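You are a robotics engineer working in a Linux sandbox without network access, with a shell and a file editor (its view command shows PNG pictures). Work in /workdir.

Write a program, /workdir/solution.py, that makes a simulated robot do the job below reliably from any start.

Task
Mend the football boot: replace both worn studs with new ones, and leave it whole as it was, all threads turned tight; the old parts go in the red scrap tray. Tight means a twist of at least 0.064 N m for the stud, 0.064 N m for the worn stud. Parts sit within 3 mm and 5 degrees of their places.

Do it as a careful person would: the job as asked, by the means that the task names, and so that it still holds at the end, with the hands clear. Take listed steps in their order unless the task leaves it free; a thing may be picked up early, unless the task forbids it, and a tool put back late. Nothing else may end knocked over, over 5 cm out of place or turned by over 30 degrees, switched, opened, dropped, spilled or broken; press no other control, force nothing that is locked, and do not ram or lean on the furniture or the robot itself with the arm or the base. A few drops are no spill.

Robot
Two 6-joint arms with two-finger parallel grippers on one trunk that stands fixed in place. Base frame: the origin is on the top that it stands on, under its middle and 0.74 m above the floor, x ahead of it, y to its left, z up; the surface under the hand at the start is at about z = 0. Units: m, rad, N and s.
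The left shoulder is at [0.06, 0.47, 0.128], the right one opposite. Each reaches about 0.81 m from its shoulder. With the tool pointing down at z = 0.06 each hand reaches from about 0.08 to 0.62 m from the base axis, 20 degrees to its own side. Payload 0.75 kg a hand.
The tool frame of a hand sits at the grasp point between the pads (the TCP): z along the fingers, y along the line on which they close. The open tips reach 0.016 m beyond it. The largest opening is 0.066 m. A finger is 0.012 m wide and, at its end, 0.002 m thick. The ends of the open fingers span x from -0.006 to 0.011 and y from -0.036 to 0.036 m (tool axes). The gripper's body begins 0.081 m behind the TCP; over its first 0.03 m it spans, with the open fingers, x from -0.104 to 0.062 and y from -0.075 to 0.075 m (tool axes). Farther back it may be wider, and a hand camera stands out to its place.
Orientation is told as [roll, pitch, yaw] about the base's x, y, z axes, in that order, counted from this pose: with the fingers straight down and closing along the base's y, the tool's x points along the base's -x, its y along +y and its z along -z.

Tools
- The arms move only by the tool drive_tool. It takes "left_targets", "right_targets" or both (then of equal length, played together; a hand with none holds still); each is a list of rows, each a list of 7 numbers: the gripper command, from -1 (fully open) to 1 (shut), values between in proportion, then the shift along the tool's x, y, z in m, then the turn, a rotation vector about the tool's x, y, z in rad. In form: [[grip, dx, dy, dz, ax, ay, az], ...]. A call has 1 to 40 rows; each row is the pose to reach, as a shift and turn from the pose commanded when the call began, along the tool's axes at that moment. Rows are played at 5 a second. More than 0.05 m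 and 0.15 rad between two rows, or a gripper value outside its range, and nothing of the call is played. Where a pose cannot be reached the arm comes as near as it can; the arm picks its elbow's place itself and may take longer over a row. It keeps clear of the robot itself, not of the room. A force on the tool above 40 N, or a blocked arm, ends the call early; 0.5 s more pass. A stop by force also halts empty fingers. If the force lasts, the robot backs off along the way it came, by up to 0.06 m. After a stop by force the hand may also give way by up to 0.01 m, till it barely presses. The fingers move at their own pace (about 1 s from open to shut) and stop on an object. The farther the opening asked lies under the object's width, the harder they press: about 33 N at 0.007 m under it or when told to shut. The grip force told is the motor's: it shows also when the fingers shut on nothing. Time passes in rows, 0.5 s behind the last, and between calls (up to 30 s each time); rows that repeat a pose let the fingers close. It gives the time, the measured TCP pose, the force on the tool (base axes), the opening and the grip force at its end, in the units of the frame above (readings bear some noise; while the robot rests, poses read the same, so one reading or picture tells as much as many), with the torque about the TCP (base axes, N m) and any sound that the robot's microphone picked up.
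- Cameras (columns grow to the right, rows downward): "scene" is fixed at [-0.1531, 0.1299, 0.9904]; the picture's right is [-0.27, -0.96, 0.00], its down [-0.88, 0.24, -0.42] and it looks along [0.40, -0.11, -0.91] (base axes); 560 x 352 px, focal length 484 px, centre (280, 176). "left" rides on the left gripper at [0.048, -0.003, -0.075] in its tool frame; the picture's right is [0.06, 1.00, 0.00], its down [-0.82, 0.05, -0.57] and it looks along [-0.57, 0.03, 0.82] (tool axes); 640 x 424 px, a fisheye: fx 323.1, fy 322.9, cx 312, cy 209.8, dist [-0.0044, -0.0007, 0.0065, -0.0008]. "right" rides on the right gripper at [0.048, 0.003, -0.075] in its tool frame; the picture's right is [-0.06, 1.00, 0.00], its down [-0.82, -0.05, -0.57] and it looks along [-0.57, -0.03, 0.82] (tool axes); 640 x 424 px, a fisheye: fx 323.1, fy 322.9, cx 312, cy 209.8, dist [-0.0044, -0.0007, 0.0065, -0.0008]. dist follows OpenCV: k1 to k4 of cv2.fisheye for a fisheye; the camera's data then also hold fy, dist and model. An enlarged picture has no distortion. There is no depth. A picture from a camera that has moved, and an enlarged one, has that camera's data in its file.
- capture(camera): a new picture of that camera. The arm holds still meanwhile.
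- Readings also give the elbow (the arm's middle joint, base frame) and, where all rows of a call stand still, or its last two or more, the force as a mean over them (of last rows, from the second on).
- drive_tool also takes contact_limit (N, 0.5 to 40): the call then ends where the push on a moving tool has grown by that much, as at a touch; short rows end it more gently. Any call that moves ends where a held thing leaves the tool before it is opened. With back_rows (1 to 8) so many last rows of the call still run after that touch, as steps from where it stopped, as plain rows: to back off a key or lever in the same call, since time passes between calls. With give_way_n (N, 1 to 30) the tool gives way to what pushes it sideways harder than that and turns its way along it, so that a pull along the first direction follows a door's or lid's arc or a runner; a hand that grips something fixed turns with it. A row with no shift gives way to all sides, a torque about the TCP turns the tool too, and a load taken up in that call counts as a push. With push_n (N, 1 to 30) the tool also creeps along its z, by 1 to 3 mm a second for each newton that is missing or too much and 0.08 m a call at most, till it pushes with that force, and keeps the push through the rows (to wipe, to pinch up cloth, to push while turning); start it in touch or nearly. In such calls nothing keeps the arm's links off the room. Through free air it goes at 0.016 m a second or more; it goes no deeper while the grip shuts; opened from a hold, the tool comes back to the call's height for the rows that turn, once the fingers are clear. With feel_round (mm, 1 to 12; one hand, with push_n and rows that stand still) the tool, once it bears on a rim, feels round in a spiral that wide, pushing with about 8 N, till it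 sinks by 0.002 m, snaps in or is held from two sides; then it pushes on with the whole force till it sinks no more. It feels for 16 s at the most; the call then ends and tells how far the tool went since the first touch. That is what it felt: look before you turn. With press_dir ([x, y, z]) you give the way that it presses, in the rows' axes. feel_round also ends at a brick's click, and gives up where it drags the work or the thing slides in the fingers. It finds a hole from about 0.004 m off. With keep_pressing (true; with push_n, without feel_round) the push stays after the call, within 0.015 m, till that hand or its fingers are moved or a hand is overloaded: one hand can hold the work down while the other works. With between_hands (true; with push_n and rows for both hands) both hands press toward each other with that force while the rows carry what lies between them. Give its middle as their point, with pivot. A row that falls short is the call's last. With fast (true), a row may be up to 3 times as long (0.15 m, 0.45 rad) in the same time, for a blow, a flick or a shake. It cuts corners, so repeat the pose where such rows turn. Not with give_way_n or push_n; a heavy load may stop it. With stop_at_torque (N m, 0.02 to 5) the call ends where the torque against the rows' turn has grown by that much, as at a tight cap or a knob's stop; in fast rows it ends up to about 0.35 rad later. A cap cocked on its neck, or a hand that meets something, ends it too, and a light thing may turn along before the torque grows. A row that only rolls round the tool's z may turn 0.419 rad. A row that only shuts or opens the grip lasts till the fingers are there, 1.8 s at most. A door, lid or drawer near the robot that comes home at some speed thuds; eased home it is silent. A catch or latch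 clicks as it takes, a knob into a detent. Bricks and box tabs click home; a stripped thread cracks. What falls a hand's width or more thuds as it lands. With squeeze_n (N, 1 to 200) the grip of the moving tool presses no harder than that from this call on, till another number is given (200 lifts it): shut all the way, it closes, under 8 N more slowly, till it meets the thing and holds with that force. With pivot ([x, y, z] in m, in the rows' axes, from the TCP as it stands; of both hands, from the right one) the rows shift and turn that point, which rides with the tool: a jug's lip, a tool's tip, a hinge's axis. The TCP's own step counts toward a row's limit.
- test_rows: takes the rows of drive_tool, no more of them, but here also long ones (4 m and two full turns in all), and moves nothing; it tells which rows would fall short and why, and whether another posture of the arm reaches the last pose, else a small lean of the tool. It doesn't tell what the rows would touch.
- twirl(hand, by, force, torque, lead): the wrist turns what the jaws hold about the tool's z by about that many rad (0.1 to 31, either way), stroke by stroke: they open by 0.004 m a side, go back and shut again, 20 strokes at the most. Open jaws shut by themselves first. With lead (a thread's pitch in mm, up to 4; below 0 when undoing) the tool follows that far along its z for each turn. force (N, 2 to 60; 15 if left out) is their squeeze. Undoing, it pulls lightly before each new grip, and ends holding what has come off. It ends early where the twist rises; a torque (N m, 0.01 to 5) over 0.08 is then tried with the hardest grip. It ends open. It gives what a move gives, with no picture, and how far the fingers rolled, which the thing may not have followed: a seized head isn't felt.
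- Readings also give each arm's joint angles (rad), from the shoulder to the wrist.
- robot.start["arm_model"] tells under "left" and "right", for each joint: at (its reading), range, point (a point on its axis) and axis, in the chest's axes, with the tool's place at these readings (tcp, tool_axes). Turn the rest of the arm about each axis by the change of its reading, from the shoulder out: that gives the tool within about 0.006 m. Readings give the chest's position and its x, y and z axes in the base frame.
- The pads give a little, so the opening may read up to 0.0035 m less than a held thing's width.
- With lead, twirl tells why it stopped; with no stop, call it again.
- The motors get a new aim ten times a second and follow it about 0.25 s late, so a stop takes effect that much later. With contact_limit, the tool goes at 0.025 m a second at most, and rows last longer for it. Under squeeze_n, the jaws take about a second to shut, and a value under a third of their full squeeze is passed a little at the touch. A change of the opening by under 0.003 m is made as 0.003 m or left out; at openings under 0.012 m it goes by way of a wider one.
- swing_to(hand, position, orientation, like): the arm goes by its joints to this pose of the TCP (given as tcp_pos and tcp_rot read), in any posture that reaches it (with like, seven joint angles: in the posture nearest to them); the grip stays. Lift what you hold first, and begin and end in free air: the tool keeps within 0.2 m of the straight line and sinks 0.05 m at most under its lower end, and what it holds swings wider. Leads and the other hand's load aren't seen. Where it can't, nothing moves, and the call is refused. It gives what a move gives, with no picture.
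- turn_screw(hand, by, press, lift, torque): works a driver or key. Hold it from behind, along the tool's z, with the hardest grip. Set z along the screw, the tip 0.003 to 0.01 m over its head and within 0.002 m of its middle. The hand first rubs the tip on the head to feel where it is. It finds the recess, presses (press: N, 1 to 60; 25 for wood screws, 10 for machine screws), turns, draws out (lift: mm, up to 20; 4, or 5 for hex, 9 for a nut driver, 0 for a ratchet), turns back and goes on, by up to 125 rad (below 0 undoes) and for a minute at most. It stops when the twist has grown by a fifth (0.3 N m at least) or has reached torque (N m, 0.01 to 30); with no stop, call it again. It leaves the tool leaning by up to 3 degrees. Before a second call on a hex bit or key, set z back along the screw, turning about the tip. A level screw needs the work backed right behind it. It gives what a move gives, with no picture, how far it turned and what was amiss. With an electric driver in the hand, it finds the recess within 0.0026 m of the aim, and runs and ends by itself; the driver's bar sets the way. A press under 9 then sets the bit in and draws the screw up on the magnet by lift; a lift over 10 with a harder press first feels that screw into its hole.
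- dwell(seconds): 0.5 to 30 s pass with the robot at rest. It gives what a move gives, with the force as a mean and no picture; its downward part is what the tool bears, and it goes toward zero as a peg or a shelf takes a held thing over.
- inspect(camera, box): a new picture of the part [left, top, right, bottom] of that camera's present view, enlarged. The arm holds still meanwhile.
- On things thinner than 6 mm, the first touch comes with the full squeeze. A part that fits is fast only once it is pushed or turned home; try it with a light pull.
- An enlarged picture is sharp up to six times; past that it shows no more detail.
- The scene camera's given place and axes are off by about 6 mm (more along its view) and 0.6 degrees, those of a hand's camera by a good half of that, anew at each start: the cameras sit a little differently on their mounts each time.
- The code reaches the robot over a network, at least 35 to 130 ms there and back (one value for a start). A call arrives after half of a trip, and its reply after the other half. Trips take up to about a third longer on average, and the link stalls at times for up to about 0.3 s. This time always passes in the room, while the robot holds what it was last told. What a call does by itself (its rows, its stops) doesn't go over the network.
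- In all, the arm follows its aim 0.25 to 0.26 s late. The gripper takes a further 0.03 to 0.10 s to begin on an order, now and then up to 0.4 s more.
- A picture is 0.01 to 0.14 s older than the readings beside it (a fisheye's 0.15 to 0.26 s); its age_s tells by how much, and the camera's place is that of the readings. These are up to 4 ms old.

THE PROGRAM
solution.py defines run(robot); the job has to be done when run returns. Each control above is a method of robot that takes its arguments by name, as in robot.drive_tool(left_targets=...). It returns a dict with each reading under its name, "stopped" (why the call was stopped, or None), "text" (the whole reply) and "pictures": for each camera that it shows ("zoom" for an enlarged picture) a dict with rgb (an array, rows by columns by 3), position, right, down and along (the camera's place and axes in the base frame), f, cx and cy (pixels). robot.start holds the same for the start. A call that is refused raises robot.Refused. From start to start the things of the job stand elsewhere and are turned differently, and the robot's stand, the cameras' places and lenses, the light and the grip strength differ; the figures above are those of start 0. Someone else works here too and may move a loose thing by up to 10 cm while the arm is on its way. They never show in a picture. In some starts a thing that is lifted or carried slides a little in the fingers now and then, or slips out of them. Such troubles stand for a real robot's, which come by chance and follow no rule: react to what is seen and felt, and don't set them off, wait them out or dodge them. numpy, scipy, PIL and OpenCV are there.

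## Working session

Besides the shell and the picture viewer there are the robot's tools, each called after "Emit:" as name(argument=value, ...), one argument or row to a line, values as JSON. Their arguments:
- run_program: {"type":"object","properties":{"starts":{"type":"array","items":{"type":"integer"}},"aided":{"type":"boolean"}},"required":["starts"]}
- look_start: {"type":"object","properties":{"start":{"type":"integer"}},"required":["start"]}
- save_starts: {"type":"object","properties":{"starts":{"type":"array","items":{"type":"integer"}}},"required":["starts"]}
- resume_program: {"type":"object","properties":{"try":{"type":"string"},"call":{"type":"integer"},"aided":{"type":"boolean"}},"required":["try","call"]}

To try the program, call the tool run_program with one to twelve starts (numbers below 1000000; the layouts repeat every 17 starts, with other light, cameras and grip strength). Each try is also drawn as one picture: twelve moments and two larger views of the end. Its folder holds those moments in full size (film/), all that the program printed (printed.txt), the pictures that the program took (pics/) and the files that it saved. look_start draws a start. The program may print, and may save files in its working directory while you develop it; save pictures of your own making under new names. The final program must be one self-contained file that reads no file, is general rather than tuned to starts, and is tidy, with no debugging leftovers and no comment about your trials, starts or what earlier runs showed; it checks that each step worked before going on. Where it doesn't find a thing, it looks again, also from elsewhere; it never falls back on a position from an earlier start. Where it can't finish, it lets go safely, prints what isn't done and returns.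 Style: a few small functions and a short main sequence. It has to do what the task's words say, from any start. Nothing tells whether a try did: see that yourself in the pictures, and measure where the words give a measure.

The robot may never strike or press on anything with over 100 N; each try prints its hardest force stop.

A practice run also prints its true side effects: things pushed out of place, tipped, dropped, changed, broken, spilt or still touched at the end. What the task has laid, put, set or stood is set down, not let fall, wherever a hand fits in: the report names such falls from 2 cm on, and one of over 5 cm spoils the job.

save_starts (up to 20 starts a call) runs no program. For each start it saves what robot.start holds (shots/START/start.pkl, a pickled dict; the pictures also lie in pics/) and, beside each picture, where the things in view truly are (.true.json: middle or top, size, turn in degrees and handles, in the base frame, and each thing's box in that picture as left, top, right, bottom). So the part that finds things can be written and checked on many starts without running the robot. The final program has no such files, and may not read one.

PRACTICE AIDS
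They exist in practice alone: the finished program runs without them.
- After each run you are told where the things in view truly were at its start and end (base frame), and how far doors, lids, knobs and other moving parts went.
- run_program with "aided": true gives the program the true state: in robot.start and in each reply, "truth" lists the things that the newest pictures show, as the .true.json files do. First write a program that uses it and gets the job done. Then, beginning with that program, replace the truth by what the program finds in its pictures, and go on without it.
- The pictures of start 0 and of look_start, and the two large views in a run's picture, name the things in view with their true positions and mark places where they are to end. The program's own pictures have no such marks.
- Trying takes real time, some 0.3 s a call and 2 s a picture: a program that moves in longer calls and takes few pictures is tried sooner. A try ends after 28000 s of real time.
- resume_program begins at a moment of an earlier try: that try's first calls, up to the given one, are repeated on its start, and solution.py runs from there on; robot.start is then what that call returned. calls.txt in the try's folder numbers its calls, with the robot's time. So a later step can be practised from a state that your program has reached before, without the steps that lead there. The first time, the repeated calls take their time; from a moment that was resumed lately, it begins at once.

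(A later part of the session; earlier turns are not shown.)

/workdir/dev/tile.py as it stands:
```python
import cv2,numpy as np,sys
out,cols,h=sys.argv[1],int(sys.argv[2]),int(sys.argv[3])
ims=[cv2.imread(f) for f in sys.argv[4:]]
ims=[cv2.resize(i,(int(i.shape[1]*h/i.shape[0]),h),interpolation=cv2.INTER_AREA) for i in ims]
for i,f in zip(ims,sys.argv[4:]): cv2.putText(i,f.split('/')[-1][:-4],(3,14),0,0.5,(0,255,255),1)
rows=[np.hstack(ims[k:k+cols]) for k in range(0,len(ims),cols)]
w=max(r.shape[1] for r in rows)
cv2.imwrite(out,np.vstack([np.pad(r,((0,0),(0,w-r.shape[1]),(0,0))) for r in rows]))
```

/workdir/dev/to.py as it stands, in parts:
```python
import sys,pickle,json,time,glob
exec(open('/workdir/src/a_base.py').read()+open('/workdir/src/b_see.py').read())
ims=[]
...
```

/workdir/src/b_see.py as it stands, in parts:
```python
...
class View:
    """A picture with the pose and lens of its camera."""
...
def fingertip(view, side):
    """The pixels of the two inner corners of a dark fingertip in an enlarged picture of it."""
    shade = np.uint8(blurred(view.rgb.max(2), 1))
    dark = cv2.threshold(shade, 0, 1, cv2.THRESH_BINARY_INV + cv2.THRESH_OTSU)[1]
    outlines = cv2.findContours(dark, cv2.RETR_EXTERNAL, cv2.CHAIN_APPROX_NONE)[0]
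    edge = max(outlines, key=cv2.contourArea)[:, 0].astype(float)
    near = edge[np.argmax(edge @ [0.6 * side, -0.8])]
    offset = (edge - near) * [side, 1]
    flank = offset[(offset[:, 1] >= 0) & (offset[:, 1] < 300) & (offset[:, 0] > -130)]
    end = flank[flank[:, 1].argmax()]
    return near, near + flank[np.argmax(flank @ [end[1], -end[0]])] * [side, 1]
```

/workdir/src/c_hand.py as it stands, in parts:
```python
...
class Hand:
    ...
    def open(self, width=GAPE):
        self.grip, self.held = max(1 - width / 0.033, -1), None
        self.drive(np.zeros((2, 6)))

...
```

```bash
cd /workdir; for s in 0 1 2 16; do echo == $s; cut -c1-200 runs/016_start$s/log.txt | head -24; done; ls runs/016_start0/pics | grep png
```

```text
== 0
[5 #5] left mount False [0. 0. 0.]
[9 #10] left mount False [0. 0. 0.]
[12 #15] left mount False [0. 0. 0.]
[17 #20] left mount False [0. 0. 0.]
[17 #20] ?? TROUBLE ("the left camera can't make out its fingertips",) [('f', ([199., -17.,  74.]), -52.0, 0), ('w', ([ 244., -109.,  152.]), -52.0, 0), ('w', ([212.,  13., 152.]), -52.0, 0), ('r', ([
[17 #20] Traceback (most recent call last):
  File "solution.py", line 954, in run
    try: _run(_Robot(robot))
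         ~~~~^^^^^^^^^^^^^^^
  File "solution.py", line 884, in run
    job.calibrate(hand)
    ~~~~~~~~~~~~~^^^^^^
  File "solution.py", line 600, in calibrate
    raise Trouble(f"the {hand.side} camera can't make out its fingertips")
<run_path>.Trouble: the left camera can't make out its fingertips

== 1
[5 #5] left mount True [-3.2  1.5 10.8]
[11 #11] right mount False [0. 0. 0.]
[15 #16] right mount False [0. 0. 0.]
[18 #21] right mount False [0. 0. 0.]
[22 #26] right mount False [0. 0. 0.]
[22 #26] ?? TROUBLE ("the right camera can't make out its fingertips",) [('f', ([239.,  48.,  74.]), -77.0, 0), ('w', ([241., -55., 152.]), -77.0, 0), ('w', ([263.,  69., 152.]), -77.0, 0), ('s', ([ 1
[22 #26] Traceback (most recent call last):
  File "solution.py", line 954, in run
    try: _run(_Robot(robot))
         ~~~~^^^^^^^^^^^^^^^
  File "solution.py", line 884, in run
    job.calibrate(hand)
    ~~~~~~~~~~~~~^^^^^^
  File "solution.py", line 600, in calibrate
    raise Trouble(f"the {hand.side} camera can't make out its fingertips")
<run_path>.Trouble: the right camera can't make out its fingertips

== 2
[5 #5] left mount False [0. 0. 0.]
[9 #10] left mount False [0. 0. 0.]
[13 #15] left mount False [0. 0. 0.]
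[17 #20] left mount False [0. 0. 0.]
[17 #20] ?? TROUBLE ("the left camera can't make out its fingertips",) [('f', ([206.,  -1.,  74.]), -61.0, 0), ('w', ([ 237., -100.,  152.]), -61.0, 0), ('w', ([223.,  26., 152.]), -61.0, 0), ('s', ([
[17 #20] Traceback (most recent call last):
  File "solution.py", line 954, in run
    try: _run(_Robot(robot))
         ~~~~^^^^^^^^^^^^^^^
  File "solution.py", line 884, in run
    job.calibrate(hand)
    ~~~~~~~~~~~~~^^^^^^
  File "solution.py", line 600, in calibrate
    raise Trouble(f"the {hand.side} camera can't make out its fingertips")
<run_path>.Trouble: the left camera can't make out its fingertips

== 16
[5 #5] left mount True [ 5.3 -3.4 -6.9]
[12 #11] right mount True [ 2.3 -1.1 -0.2]
[13 #13]    find_boot [384.  54.   0.] ax[0. 0.] yaw-64.5
[13 #13] == begin loosen
[18 #16]    find_boot None
[23 #18]    find_boot [386.  54.   0.] ax[0. 0.] yaw-64.5
[28 #21]    find_boot None
[33 #23]    find_boot [384.  54.   0.] ax[0. 0.] yaw-64.5
[38 #26]    find_boot None
[42 #28]    find_boot [384.  56.   0.] ax[0. 0.] yaw-64.5
[42 #28] ?? TROUBLE ("the right hand can't make out the boot",) [('f', ([371.,  52.,  74.]), -65.0, 0), ('w', ([394., -48., 152.]), -65.0, 0), ('w', ([390.,  77., 152.]), -65.0, 0), ('r', ([315., 336.
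[48 #32] == begin loosen
[52 #35]    find_boot None
[57 #37]    find_boot [384.  54.   0.] ax[0. 0.] yaw-64.5
[62 #40]    find_boot None
[67 #42]    find_boot [384.  54.   0.] ax[0. 0.] yaw-64.5
[72 #45]    find_boot None
[76 #47]    find_boot [384.  54.   0.] ax[0. 0.] yaw-64.5
[76 #47] ?? TROUBLE ("the right hand can't make out the boot",) [('f', ([371.,  52.,  74.]), -65.0, 0), ('w', ([394., -48., 152.]), -65.0, 0), ('w', ([390.,  77., 152.]), -65.0, 0), ('r', ([315., 336.
[81 #51] == begin loosen
[86 #54]    find_boot None
[90 #56]    find_boot [384.  54.   0.] ax[0. 0.] yaw-64.5
[95 #59]    find_boot None
[100 #61]    find_boot [384.  54.   0.] ax[0. 0.] yaw-64.5
000_left.png
000_right.png
000_scene.png
003_zoom.png
006_zoom.png
009_zoom.png
011_zoom.png
015_zoom.png
017_zoom.png
021_zoom.png
023_zoom.png
```

```bash
cd /workdir; ls runs/016_start1/pics runs/016_start2/pics runs/016_start16/pics | grep png | tr '\n' ' '; python3 dev/tile.py dev/t.png 6 260 runs/016_start0/pics/003_zoom.png runs/016_start0/pics/006_zoom.png runs/016_start0/pics/009_zoom.png runs/016_start0/pics/011_zoom.png runs/016_start0/pics/015_zoom.png runs/016_start0/pics/017_zoom.png $(ls runs/016_start1/pics/*zoom.png | head -6) $(ls runs/016_start2/pics/*zoom.png | head -6)
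```

```text
000_left.png 000_right.png 000_scene.png 003_zoom.png 005_zoom.png 010_zoom.png 012_zoom.png 016_zoom.png 018_zoom.png 021_zoom.png 024_zoom.png 027_zoom.png 029_zoom.png 000_left.png 000_right.png 000_scene.png 003_zoom.png 005_zoom.png 010_zoom.png 013_zoom.png 015_scene.png 018_right.png 021_scene.png 024_right.png 027_scene.png 031_right.png 033_scene.png 041_right.png 044_scene.png 048_right.png 050_scene.png 053_right.png 056_scene.png 064_right.png 067_scene.png 071_right.png 073_scene.png 076_right.png 079_scene.png 000_left.png 000_right.png 000_scene.png 003_zoom.png 006_zoom.png 009_zoom.png 011_zoom.png 015_zoom.png 017_zoom.png 021_zoom.png 023_zoom.png 
```

View /workdir/dev/t.png

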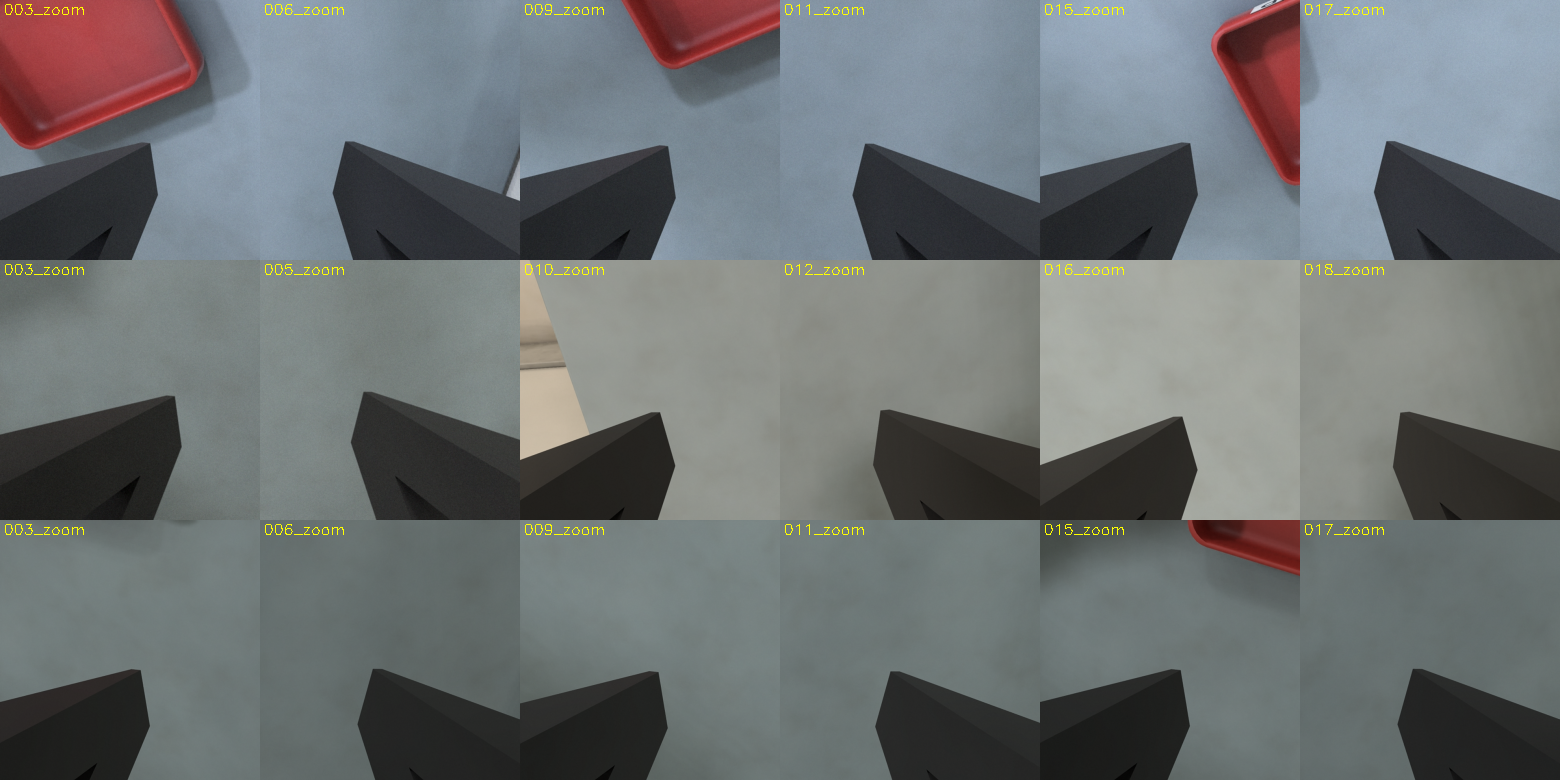

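```bash
cd /workdir; cat runs/016_start0/pics/003_zoom.json; echo; cat runs/016_start0/calls.txt | head -8; cat > dev/tc.py <<'E'
import sys,pickle,json,glob
from PIL import Image
exec(''.join(open('/workdir/src/'+f).read() for f in ('a_base.py','b_see.py','c_hand.py','d_job.py')))
np.set_printoptions(precision=1,suppress=True,linewidth=170)
def load(p):
    d=json.load(open(p[:-4]+'.json')); d['rgb']=np.array(Image.open(p).convert('RGB')); return d
for run in sys.argv[1:]:
    ps=sorted(glob.glob(f'runs/{run}/pics/*zoom.png'))[:10]
    for k,p in enumerate(ps):
        d=load(p); v=View(d); side=(1,-1)[k%2]
        print(run,p[-12:],v.rgb.shape,v.focal,np.ravel(fingertip(v,side)))
E
python3 dev/tc.py 016_start0 016_start1
```

```text
{"position": [0.2525, 0.3984, 0.3225], "right": [-0.058, 0.9983, -0.0058], "down": [0.8218, 0.051, 0.5675], "along": [0.5668, 0.0282, -0.8234], "f": 1476.8, "cx": 865.5, "cy": 671.2, "age_s": 0.21}
1 2.8 s drive_tool
2 3.9 s dwell
3 3.9 s inspect
4 5.0 s dwell
5 5.1 s inspect
6 6.6 s drive_tool
7 7.6 s dwell
8 7.7 s inspect
016_start0 003_zoom.png (640, 640, 3) [1476.8 1476.8] [466.   0. 523. 246.]
016_start0 006_zoom.png (640, 640, 3) [1542. 1542.] [211. 348. 179. 478.]
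016_start0 009_zoom.png (640, 640, 3) [1479.9 1479.9] [363. 360. 321. 639.]
016_start0 011_zoom.png (640, 640, 3) [1540.3 1540.3] [210. 354. 178. 480.]
016_start0 015_zoom.png (640, 640, 3) [1476.8 1476.8] [369. 353. 324. 639.]
016_start0 017_zoom.png (640, 640, 3) [1530.5 1530.5] [213. 348. 182. 475.]
016_start0 021_zoom.png (640, 640, 3) [1490.6 1490.6] [366. 360. 325. 639.]
016_start0 023_zoom.png (640, 640, 3) [1540.3 1540.3] [210. 354. 178. 481.]
016_start1 003_zoom.png (640, 640, 3) [1444.1 1444.1] [428. 335. 446. 461.]
016_start1 005_zoom.png (640, 640, 3) [1500. 1500.] [256. 324. 224. 451.]
016_start1 010_zoom.png (640, 640, 3) [1545.3 1545.3] [344. 375. 339. 638.]
016_start1 012_zoom.png (640, 640, 3) [1496.9 1496.9] [247. 371. 229. 506.]
016_start1 016_zoom.png (640, 640, 3) [1538.7 1538.7] [350. 386. 347. 639.]
016_start1 018_zoom.png (640, 640, 3) [1493.7 1493.7] [247. 376. 229. 511.]
016_start1 021_zoom.png (640, 640, 3) [1543.7 1543.7] [343. 380. 340. 639.]
016_start1 024_zoom.png (640, 640, 3) [1496.9 1496.9] [249. 370. 229. 504.]
016_start1 027_zoom.png (640, 640, 3) [1537. 1537.] [350. 391. 349. 639.]
016_start1 029_zoom.png (640, 640, 3) [1493.7 1493.7] [247. 376. 229. 511.]
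```

```bash
cd /workdir; python3 - <<'E'
def sub(f,a,b):
    s=open(f).read(); assert s.count(a)==1,(f,a,s.count(a)); open(f,'w').write(s.replace(a,b))
sub('src/b_see.py','''    offset = (edge - near) * [side, 1]
    flank = offset[(offset[:, 1] >= 0) & (offset[:, 1] < 300) & (offset[:, 0] > -130)]''','''    offset = (edge[edge[:, 1] < len(shade) - 2] - near) * [side, 1]
    flank = offset[(offset[:, 1] >= 0) & (offset[:, 1] < 250) & (offset[:, 0] > -130)]''')
E
python3 dev/tc.py 016_start0 016_start1 016_start2 | cut -c1-25,55-; python3 dev/tile.py dev/t.png 2 424 runs/016_start16/pics/018_right.png runs/016_start16/pics/015_scene.png; grep -v stroke runs/016_start3/log.txt | awk -F'[][ ]' '$2>240' | cut -c1-230
```

```text
016_start0 003_zoom.png ([466.   0. 523. 246.]
016_start0 006_zoom.png (11. 348. 179. 478.]
016_start0 009_zoom.png ([363. 360. 382. 489.]
016_start0 011_zoom.png ([210. 354. 178. 480.]
016_start0 015_zoom.png ([369. 353. 388. 481.]
016_start0 017_zoom.png ([213. 348. 182. 475.]
016_start0 021_zoom.png ([366. 360. 385. 489.]
016_start0 023_zoom.png ([210. 354. 178. 481.]
016_start1 003_zoom.png ([428. 335. 446. 461.]
016_start1 005_zoom.png (56. 324. 224. 451.]
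016_start1 010_zoom.png ([344. 375. 381. 509.]
016_start1 012_zoom.png ([247. 371. 229. 506.]
016_start1 016_zoom.png ([350. 386. 387. 517.]
016_start1 018_zoom.png ([247. 376. 229. 511.]
016_start1 021_zoom.png ([343. 380. 381. 514.]
016_start1 024_zoom.png ([249. 370. 229. 504.]
016_start1 027_zoom.png (50. 391. 387. 525.]
016_start1 029_zoom.png ([247. 376. 229. 511.]
016_start2 003_zoom.png ([344. 369. 368. 507.]
016_start2 006_zoom.png ([279. 366. 240. 501.]
016_start2 009_zoom.png ([339. 374. 363. 513.]
016_start2 011_zoom.png ([272. 373. 235. 504.]
016_start2 015_zoom.png ([345. 370. 368. 507.]
016_start2 017_zoom.png ([279. 366. 240. 500.]
016_start2 021_zoom.png ([339. 374. 363. 512.]
016_start2 023_zoom.png ([275. 375. 237. 508.]
[250 #209]    level r n73 b2 d[ 0. -0.] slant[-3.4 -1.7] rise-1.1 -> [293.   46.2] -126.1 | tool in it [101.6 -20.9 173.7] ax[0.1 0.1] yaw116.7
[251 #211]    seated h4.5 spin115.6 q0.90 raw [-0.2 -0.   0.5] ax[-0.3 -0. ] yaw-0.0 [('w', ([224., -30., 157.]), -126.0, 0)]
[277 #229]    level r n73 b2 d[ 0. -0.] slant[-3.4 -1.7] rise-1.3 -> [292.9  45.9] -126.0 | tool in it [100.5 -22.1 174.2] ax[-0.1 -0.2] yaw115.5
[278 #231]    seated h4.5 spin115.4 q0.90 raw [-0.2  0.3  0.4] ax[-0.3 -0. ] yaw-0.0 [('w', ([224., -29., 157.]), -126.0, 0)]
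[280 #232] == done loosen [('f', ([294.,  46.,  74.]), -121.0, 0), ('w', ([224., -29., 157.]), -126.0, 0), ('w', ([326.,  44., 152.]), -121.0, 0), ('s', ([ 257., -214.,   15.]), -96.0, 0), ('r', ([262., 335.,  13.]), -85.0, 0)]
[280 #232] == begin unseat
[289 #237]    find_boot [344. 120.   0.] ax[0. 0.] yaw55.5
[289 #237]    level l n347 b6 d[-1.9 -2.7] slant[-2.7  1.9] rise0.6 -> [297.9  47.5] -123.1 | tool in it [-24.8  -1.5 282.6] ax[2.4 0. ] yaw87.0
[295 #242]    level l n178 b5 d[-1.4  0.2] slant[-2.6  3.2] rise0.6 -> [301.7  43.2] -123.8 | tool in it [ 99.  -28.4 215.1] ax[10.3 16. ] yaw60.2
[296 #244]    seated h4.6 spin55.4 q0.93 raw [-0.4 -0.   0.6] ax[-0.3  0. ] yaw-0.0 [('w', ([224., -29., 157.]), -126.0, 0)]
[299 #247]    level l n141 b4 d[ 0.2 -0.1] slant[-2.6  3. ] rise0.5 -> [302.1  43.2] -124.2 | tool in it [ 99.  -22.9 201.3] ax[11.4 16.7] yaw55.9
[300 #249]    seated h4.4 spin55.6 q0.90 raw [-0.1 -0.   0.1] ax[-0.4 -0.2] yaw0.0 [('w', ([224., -29., 157.]), -126.0, 0)]
[306 #255]    settle 6 its err [-0.3 -0.3  1.1] [-0.2 -0.1 -0.1] F[-0.3, 2.5, -0.6] slack71.1
[307 #257]    level l n117 b3 d[-0.1 -0. ] slant[-2.6  3.1] rise0.6 -> [302.  43.] -124.2 | tool in it [ 99.4 -22.5 191.2] ax[11.  16.1] yaw55.8
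[315 #265]    settle 8 its err [-0.4  0.5 -0.8] [ 0.3 -0.2  0.2] F[-0.1, 1.2, -0.2] slack78.2
[316 #267]    level l n108 b4 d[-0.1 -0. ] slant[-2.6  3.2] rise0.5 -> [302.1  42.6] -124.3 | tool in it [ 99.7 -22.2 177.4] ax[11.5 16.1] yaw55.5
[328 #279]    settle 12 its err [-0.9  0.2  0.4] [-0.   0.1 -0.5] F[0.9, -2.6, 0.9] slack79.4
[330 #280]    shut 12.2 [0.1, -4.3, -0.2]
[331 #281] == done unseat [('f', ([294.,  46.,  74.]), -121.0, 0), ('w', ([223., -28., 181.]), -126.0, 1), ('w', ([326.,  44., 152.]), -121.0, 0), ('s', ([ 257., -214.,   15.]), -96.0, 0), ('r', ([262., 335.,  13.]), -85.0, 0)]
[331 #281] == begin discard
[336 #284]    find_tray [264.  333.8   0. ] ax[0. 0.] yaw94.4
[340 #288]    find_tray [259. 344.   0.] ax[0. 0.] yaw90.0
[343 #290]    settle 1 its err [ 0.2  1.7 -2.2] [0.2 0.  0. ] F[1.8, -0.2, 0.8] slack65.7
[346 #291]    !! drive_tool stopped in row 12 (left hand): the force on the tool changed by as much as was asked; the commanded pose now lies on the row's line, as far along as the tool got []
[347 #292]    released at [261.  320.4  29.3] ax[-21.5  10. ] yaw-25.8 [-0.2, 0.3, -0.5]
[349 #293]    set down [261.3 322.9  28.2] ax[-21.8  10.5] yaw-25.6
[351 #296] == done discard [('f', ([294.,  46.,  74.]), -121.0, 0), ('w', ([246., 321.,  13.]), -85.0, 34), ('w', ([326.,  44., 152.]), -121.0, 0), ('r', ([262., 335.,  13.]), -85.0, 0), ('s', ([ 257., -214.,   15.]), -96.0, 0)]
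[351 #296] == begin fetch
[354 #299]    find_block [ 258.8 -214.1    0. ] ax[0. 0.] yaw84.6
[354 #299]    spares [([ 255.8, -240.2]), ([ 260.6, -190. ])]
[361 #304]    find_block [ 257.7 -206.7    0. ] ax[0. 0.] yaw78.7
[361 #304]    spares [([ 251.4, -232. ]), ([ 262.2, -182.7])]
[363 #305]    settle 1 its err [-0.6 -0.6 -1.2] [-0.2  0.1 -0.3] F[-0.2, 0.7, 1.2] slack106.6
[364 #307]    level r n114 q0.75 d[-1.8  0.1] slant[-3.3  0. ] rise-1.8 -> [ 249.6 -232. ] 18.2 | tool in it [ 2.5 -0.3 65.8] ax[-1.5  0.7] yaw6.5
[371 #310]    settle 2 its err [-0.9 -0.3  0.3] [-0.1 -0.2 -0.2] F[-0.5, 0.2, 2.1] slack91.3
[372 #312]    level r n130 q0.86 d[-0.2 -0.1] slant[-3.4  0.2] rise-1.7 -> [ 249.4 -232.6] 18.1 | tool in it [ 1.2  0.4 42.1] ax[-0.3  0.2] yaw0.3
[375 #314]    settle 1 its err [ 0.1  0.2 -1. ] [ 0.2 -0.1 -0.2] F[-0.1, 0.0, 0.3] slack81.0
[376 #316]    level r n135 q0.89 d[-0.1  0. ] slant[-3.4  0.3] rise-1.9 -> [ 249.7 -232.9] 18.0 | tool in it [-0.5  0.2 25.1] ax[-0.2 -0.1] yaw0.3
[388 #329]    settle 12 its err [ 0.8  0.1 -0.7] [ 0.  0. -0.] F[0.9, 1.9, -0.6] slack78.8
[390 #330]    shut 12.2 [1.3, 0.8, 0.5]
[391 #331] == done fetch [('f', ([294.,  46.,  74.]), -121.0, 0), ('w', ([246., 321.,  13.]), -85.0, 34), ('w', ([326.,  44., 152.]), -121.0, 0), ('s', ([ 256., -216.,   15.]), -96.0, 0), ('r', ([262., 335.,  13.]), -85.0, 0)]
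[391 #331] == begin insert
[397 #335]    find_boot [284.  54.   0.] ax[0. 0.] yaw-124.5
[397 #335]    level r n312 b6 d[ 1.7 -0.1] slant[-3.4 -1.4] rise-2.3 -> [291.5  51.8] -124.6 | tool in it [ 63.   16.  288.3] ax[-6.1  0.7] yaw90.6
[399 #337]    held [ 0.3 -0.1 22.5] ax[-0.3  0.2] yaw0.2 op12.2 q0.90 in boot [ 60.7  16.1 265.9] ax[ 5.9 -0.4] yaw90.3 [('s', ([276., -15., 272.]), -151.0, 6)]
[405 #341]    level r n105 b2 d[0.1 1.6] slant[-1.8 -1.5] rise-0.7 -> [293.2  49.3] -125.8 | tool in it [101.1 -21.1 207.9] ax[-1.4 -1.1] yaw-148.7
[407 #343]    held [-0.8 -1.1 22.1] ax[-0.2  0.1] yaw-0.0 op12.2 q0.87 in boot [ 99.4 -21.  186. ] ax[1.4 0.9] yaw-148.6 [('s', ([225., -27., 191.]), -30.0, 0)]
[412 #347]    settle 4 its err [0.6 0.2 0. ] [-0. -0.  0.] F[-2.1, -2.9, -0.8] slack60.1
[413 #349]    level r n96 b2 d[ 0. -0.] slant[-1.8 -1.5] rise-0.4 -> [293.5  48.7] -125.9 | tool in it [102.4 -22.2 187.5] ax[-0.2 -0.3] yaw-149.9
[420 #356]    settle 7 its err [ 0.2 -0.1  0.7] [ 0.2 -0.1 -0. ] F[-1.0, -1.3, -0.5] slack64.5
[421 #358]    level r n89 b2 d[ 0. -0.] slant[-1.9 -1.5] rise-0.3 -> [293.8  48.3] -125.9 | tool in it [102.1 -22.  178.6] ax[-0.  -0.2] yaw-149.9
[422 #360]    held [-0.3 -1.1 22.5] ax[-1.6 -1.1] yaw0.0 op12.2 q0.91 in boot [101.2 -21.4 156.3] ax[-1.9  0.4] yaw-149.9 [('s', ([224., -29., 162.]), -31.0, 3)]
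[434 #372]    settle 12 its err [ 3.7 -2.  -1. ] [ 0.1 -0.4 -0.8] F[-6.5, -7.8, -0.6] slack70.6
[439 #377]    settle 5 its err [ 3.7 -1.9 -2.4] [-0.6 -0.1 -0.4] F[-10.3, -3.9, 3.2] slack71.7
[440 #379]    level r n79 b2 d[ 0.1 -0.1] slant[-1.9 -1.6] rise-0.7 -> [290.1  48.5] -126.3 | tool in it [101.2 -21.7 177. ] ax[-2.3 -0.3] yaw-149.2
[441 #381]    held [ 1.1 -0.8 23.6] ax[-1.5 -1. ] yaw0.1 op12.2 q0.90 in boot [100.9 -20.5 153.4] ax[0.5 0.4] yaw-149.4 [('s', ([220., -28., 159.]), -31.0, 1)]
[443 #382]    released at [218.8 -20.9 176.8] ax[1.6 2.4] yaw83.9 [-6.8, 1.6, 4.1]
[444 #384]    level r n104 b4 d[-0.3 -0.4] slant[-2.4 -1.3] rise-2.8 -> [290.6  48. ] -126.7 | tool in it [ 98.1 -16.4 174.7] ax[-2.3 -0.1] yaw-149.3
[445 #386]    stud fit failed, share 0.21
[445 #386] ?? TROUBLE ('no stud shows in the socket',) [('f', ([291.,  46.,  74.]), -122.0, 0), ('w', ([246., 321.,  13.]), -85.0, 34), ('w', ([323.,  44., 152.]), -122.0, 0), ('s', ([ 256., -216.,   15.]), -96.0, 0), ('r', ([262.
[451 #391] == begin fetch
[456 #394]    find_block [ 258.3 -216.1    0. ] ax[0. 0.] yaw83.8
[456 #394]    spares [([ 260. , -192.6])]
[462 #399]    find_block [ 249.6 -205.4    0. ] ax[0. 0.] yaw77.9
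[462 #399]    spares [([ 254., -182.])]
[464 #400]    settle 1 its err [-0.7 -0.2 -1.1] [-0.1  0.4 -0.2] F[-0.2, 0.5, 1.2] slack111.4
[465 #402]    level r n114 q0.75 d[-0.9 -1. ] slant[-3.4 -0.4] rise-1.6 -> [ 252.9 -184.3] 17.9 | tool in it [ 2.1  1.7 66.9] ax[-0.8 -0.7] yaw6.1
[471 #405]    settle 2 its err [-0.1  0.8  0.3] [ 0.  -0.  -0.2] F[0.1, 0.0, 1.1] slack94.9
[472 #407]    level r n139 q0.92 d[-0.2 -0. ] slant[-3.4 -0.2] rise-1.8 -> [ 253.3 -185.1] 17.7 | tool in it [-0.3  0.1 41.8] ax[-0.2 -0.1] yaw0.4
[475 #409]    settle 1 its err [ 0.5 -0.2 -0.7] [-0.2 -0.  -0.3] F[-0.9, -0.4, 1.5] slack85.6
[476 #411]    level r n138 q0.91 d[-0.1  0. ] slant[-3.4 -0. ] rise-1.7 -> [ 253.7 -185.3] 17.5 | tool in it [-0.9  0.5 24.9] ax[-0.2  0.2] yaw0.5
[478 #413]    settle 1 its err [-0.2 -0.3  0. ] [ 0.2 -0.1  0. ] F[0.7, -0.5, 1.4] slack83.4
[480 #414]    shut 12.2 [-0.5, -0.1, 6.8]
[481 #415] == done fetch [('f', ([292.,  46.,  74.]), -122.0, 0), ('w', ([246., 321.,  13.]), -85.0, 34), ('w', ([323.,  44., 152.]), -122.0, 0), ('s', ([ 254., -219.,   15.]), -96.0, 0), ('r', ([262., 335.,  13.]), -85.0, 0)]
[481 #415] == begin insert
[486 #419]    find_boot [282.  52.   0.] ax[0. 0.] yaw-126.0
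[486 #419]    level r n331 b6 d[ 1.5 -0.2] slant[-3.5 -1.6] rise-2.2 -> [288.4  51.2] -125.1 | tool in it [ 63.2   4.1 286.9] ax[-6.   0.8] yaw88.3
[488 #421]    held [ 0.5 -0.3 23.2] ax[ 0.2 -0.4] yaw0.6 op12.2 q0.89 in boot [ 61.    3.8 263.9] ax[ 6.4 -1. ] yaw87.7 [('s', ([262.,  -8., 270.]), -154.0, 6)]
[495 #425]    level r n116 b2 d[-0.3  0.4] slant[-3.1 -1.3] rise-1.0 -> [289.9  48.5] -126.2 | tool in it [ 99.6 -22.3 207.6] ax[-0.3  0. ] yaw-148.4
[497 #427]    held [-0.5 -0.9 23. ] ax[ 0.4 -0.3] yaw0.3 op12.2 q0.90 in boot [ 98.7 -21.8 184.7] ax[0.5 0.4] yaw-148.7 [('s', ([221., -26., 191.]), -31.0, 1), ('s', ([220., -29., 159.]), -31.0, 0)]
[506 #435]    !! drive_tool stopped in row 2 (right hand): the force on the tool passed its limit at 45 N (the readings are from after the stop); the commanded pose is now the measured one []
[506 #435] ?? TROUBLE ('the right hand met something',) [('f', ([292.,  46.,  74.]), -122.0, 0), ('w', ([246., 321.,  13.]), -85.0, 34), ('w', ([323.,  44., 152.]), -122.0, 0), ('s', ([ 254., -219.,   15.]), -96.0, 0), ('r', ([262
[510 #439] == begin insert
[516 #443]    find_boot [284.  52.   0.] ax[0. 0.] yaw-126.0
[516 #443]    level r n328 b6 d[ 0.3 -0.4] slant[-3.6 -1.6] rise-2.2 -> [288.   50.7] -125.3 | tool in it [ 61.5   2.1 280.2] ax[-5.8 -0.9] yaw89.1
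[518 #445]    held [-0.4 -0.5 18. ] ax[ 6.8 -0.2] yaw0.4 op12.2 q0.92 in boot [ 60.1   2.2 262.3] ax[ 5.9 -5.9] yaw88.7 [('s', ([261.,  -6., 268.]), -153.0, 8)]
[525 #449]    level r n113 b2 d[-1.2  0.8] slant[-2.8 -0.4] rise0.7 -> [289.8  48.9] -126.1 | tool in it [100.3 -23.2 201.7] ax[6.  2.4] yaw-148.4
[527 #451]    stud fit failed, share 0.33
[527 #451] ?? TROUBLE ("the stud in the hand doesn't show clearly",) [('f', ([292.,  46.,  74.]), -122.0, 0), ('w', ([246., 321.,  13.]), -85.0, 34), ('w', ([323.,  44., 152.]), -122.0, 0), ('s', ([ 254., -219.,   15.]), -96.0, 0)
[532 #455] Traceback (most recent call last):
<run_path>.Trouble: the stud in the hand doesn't show clearly
```

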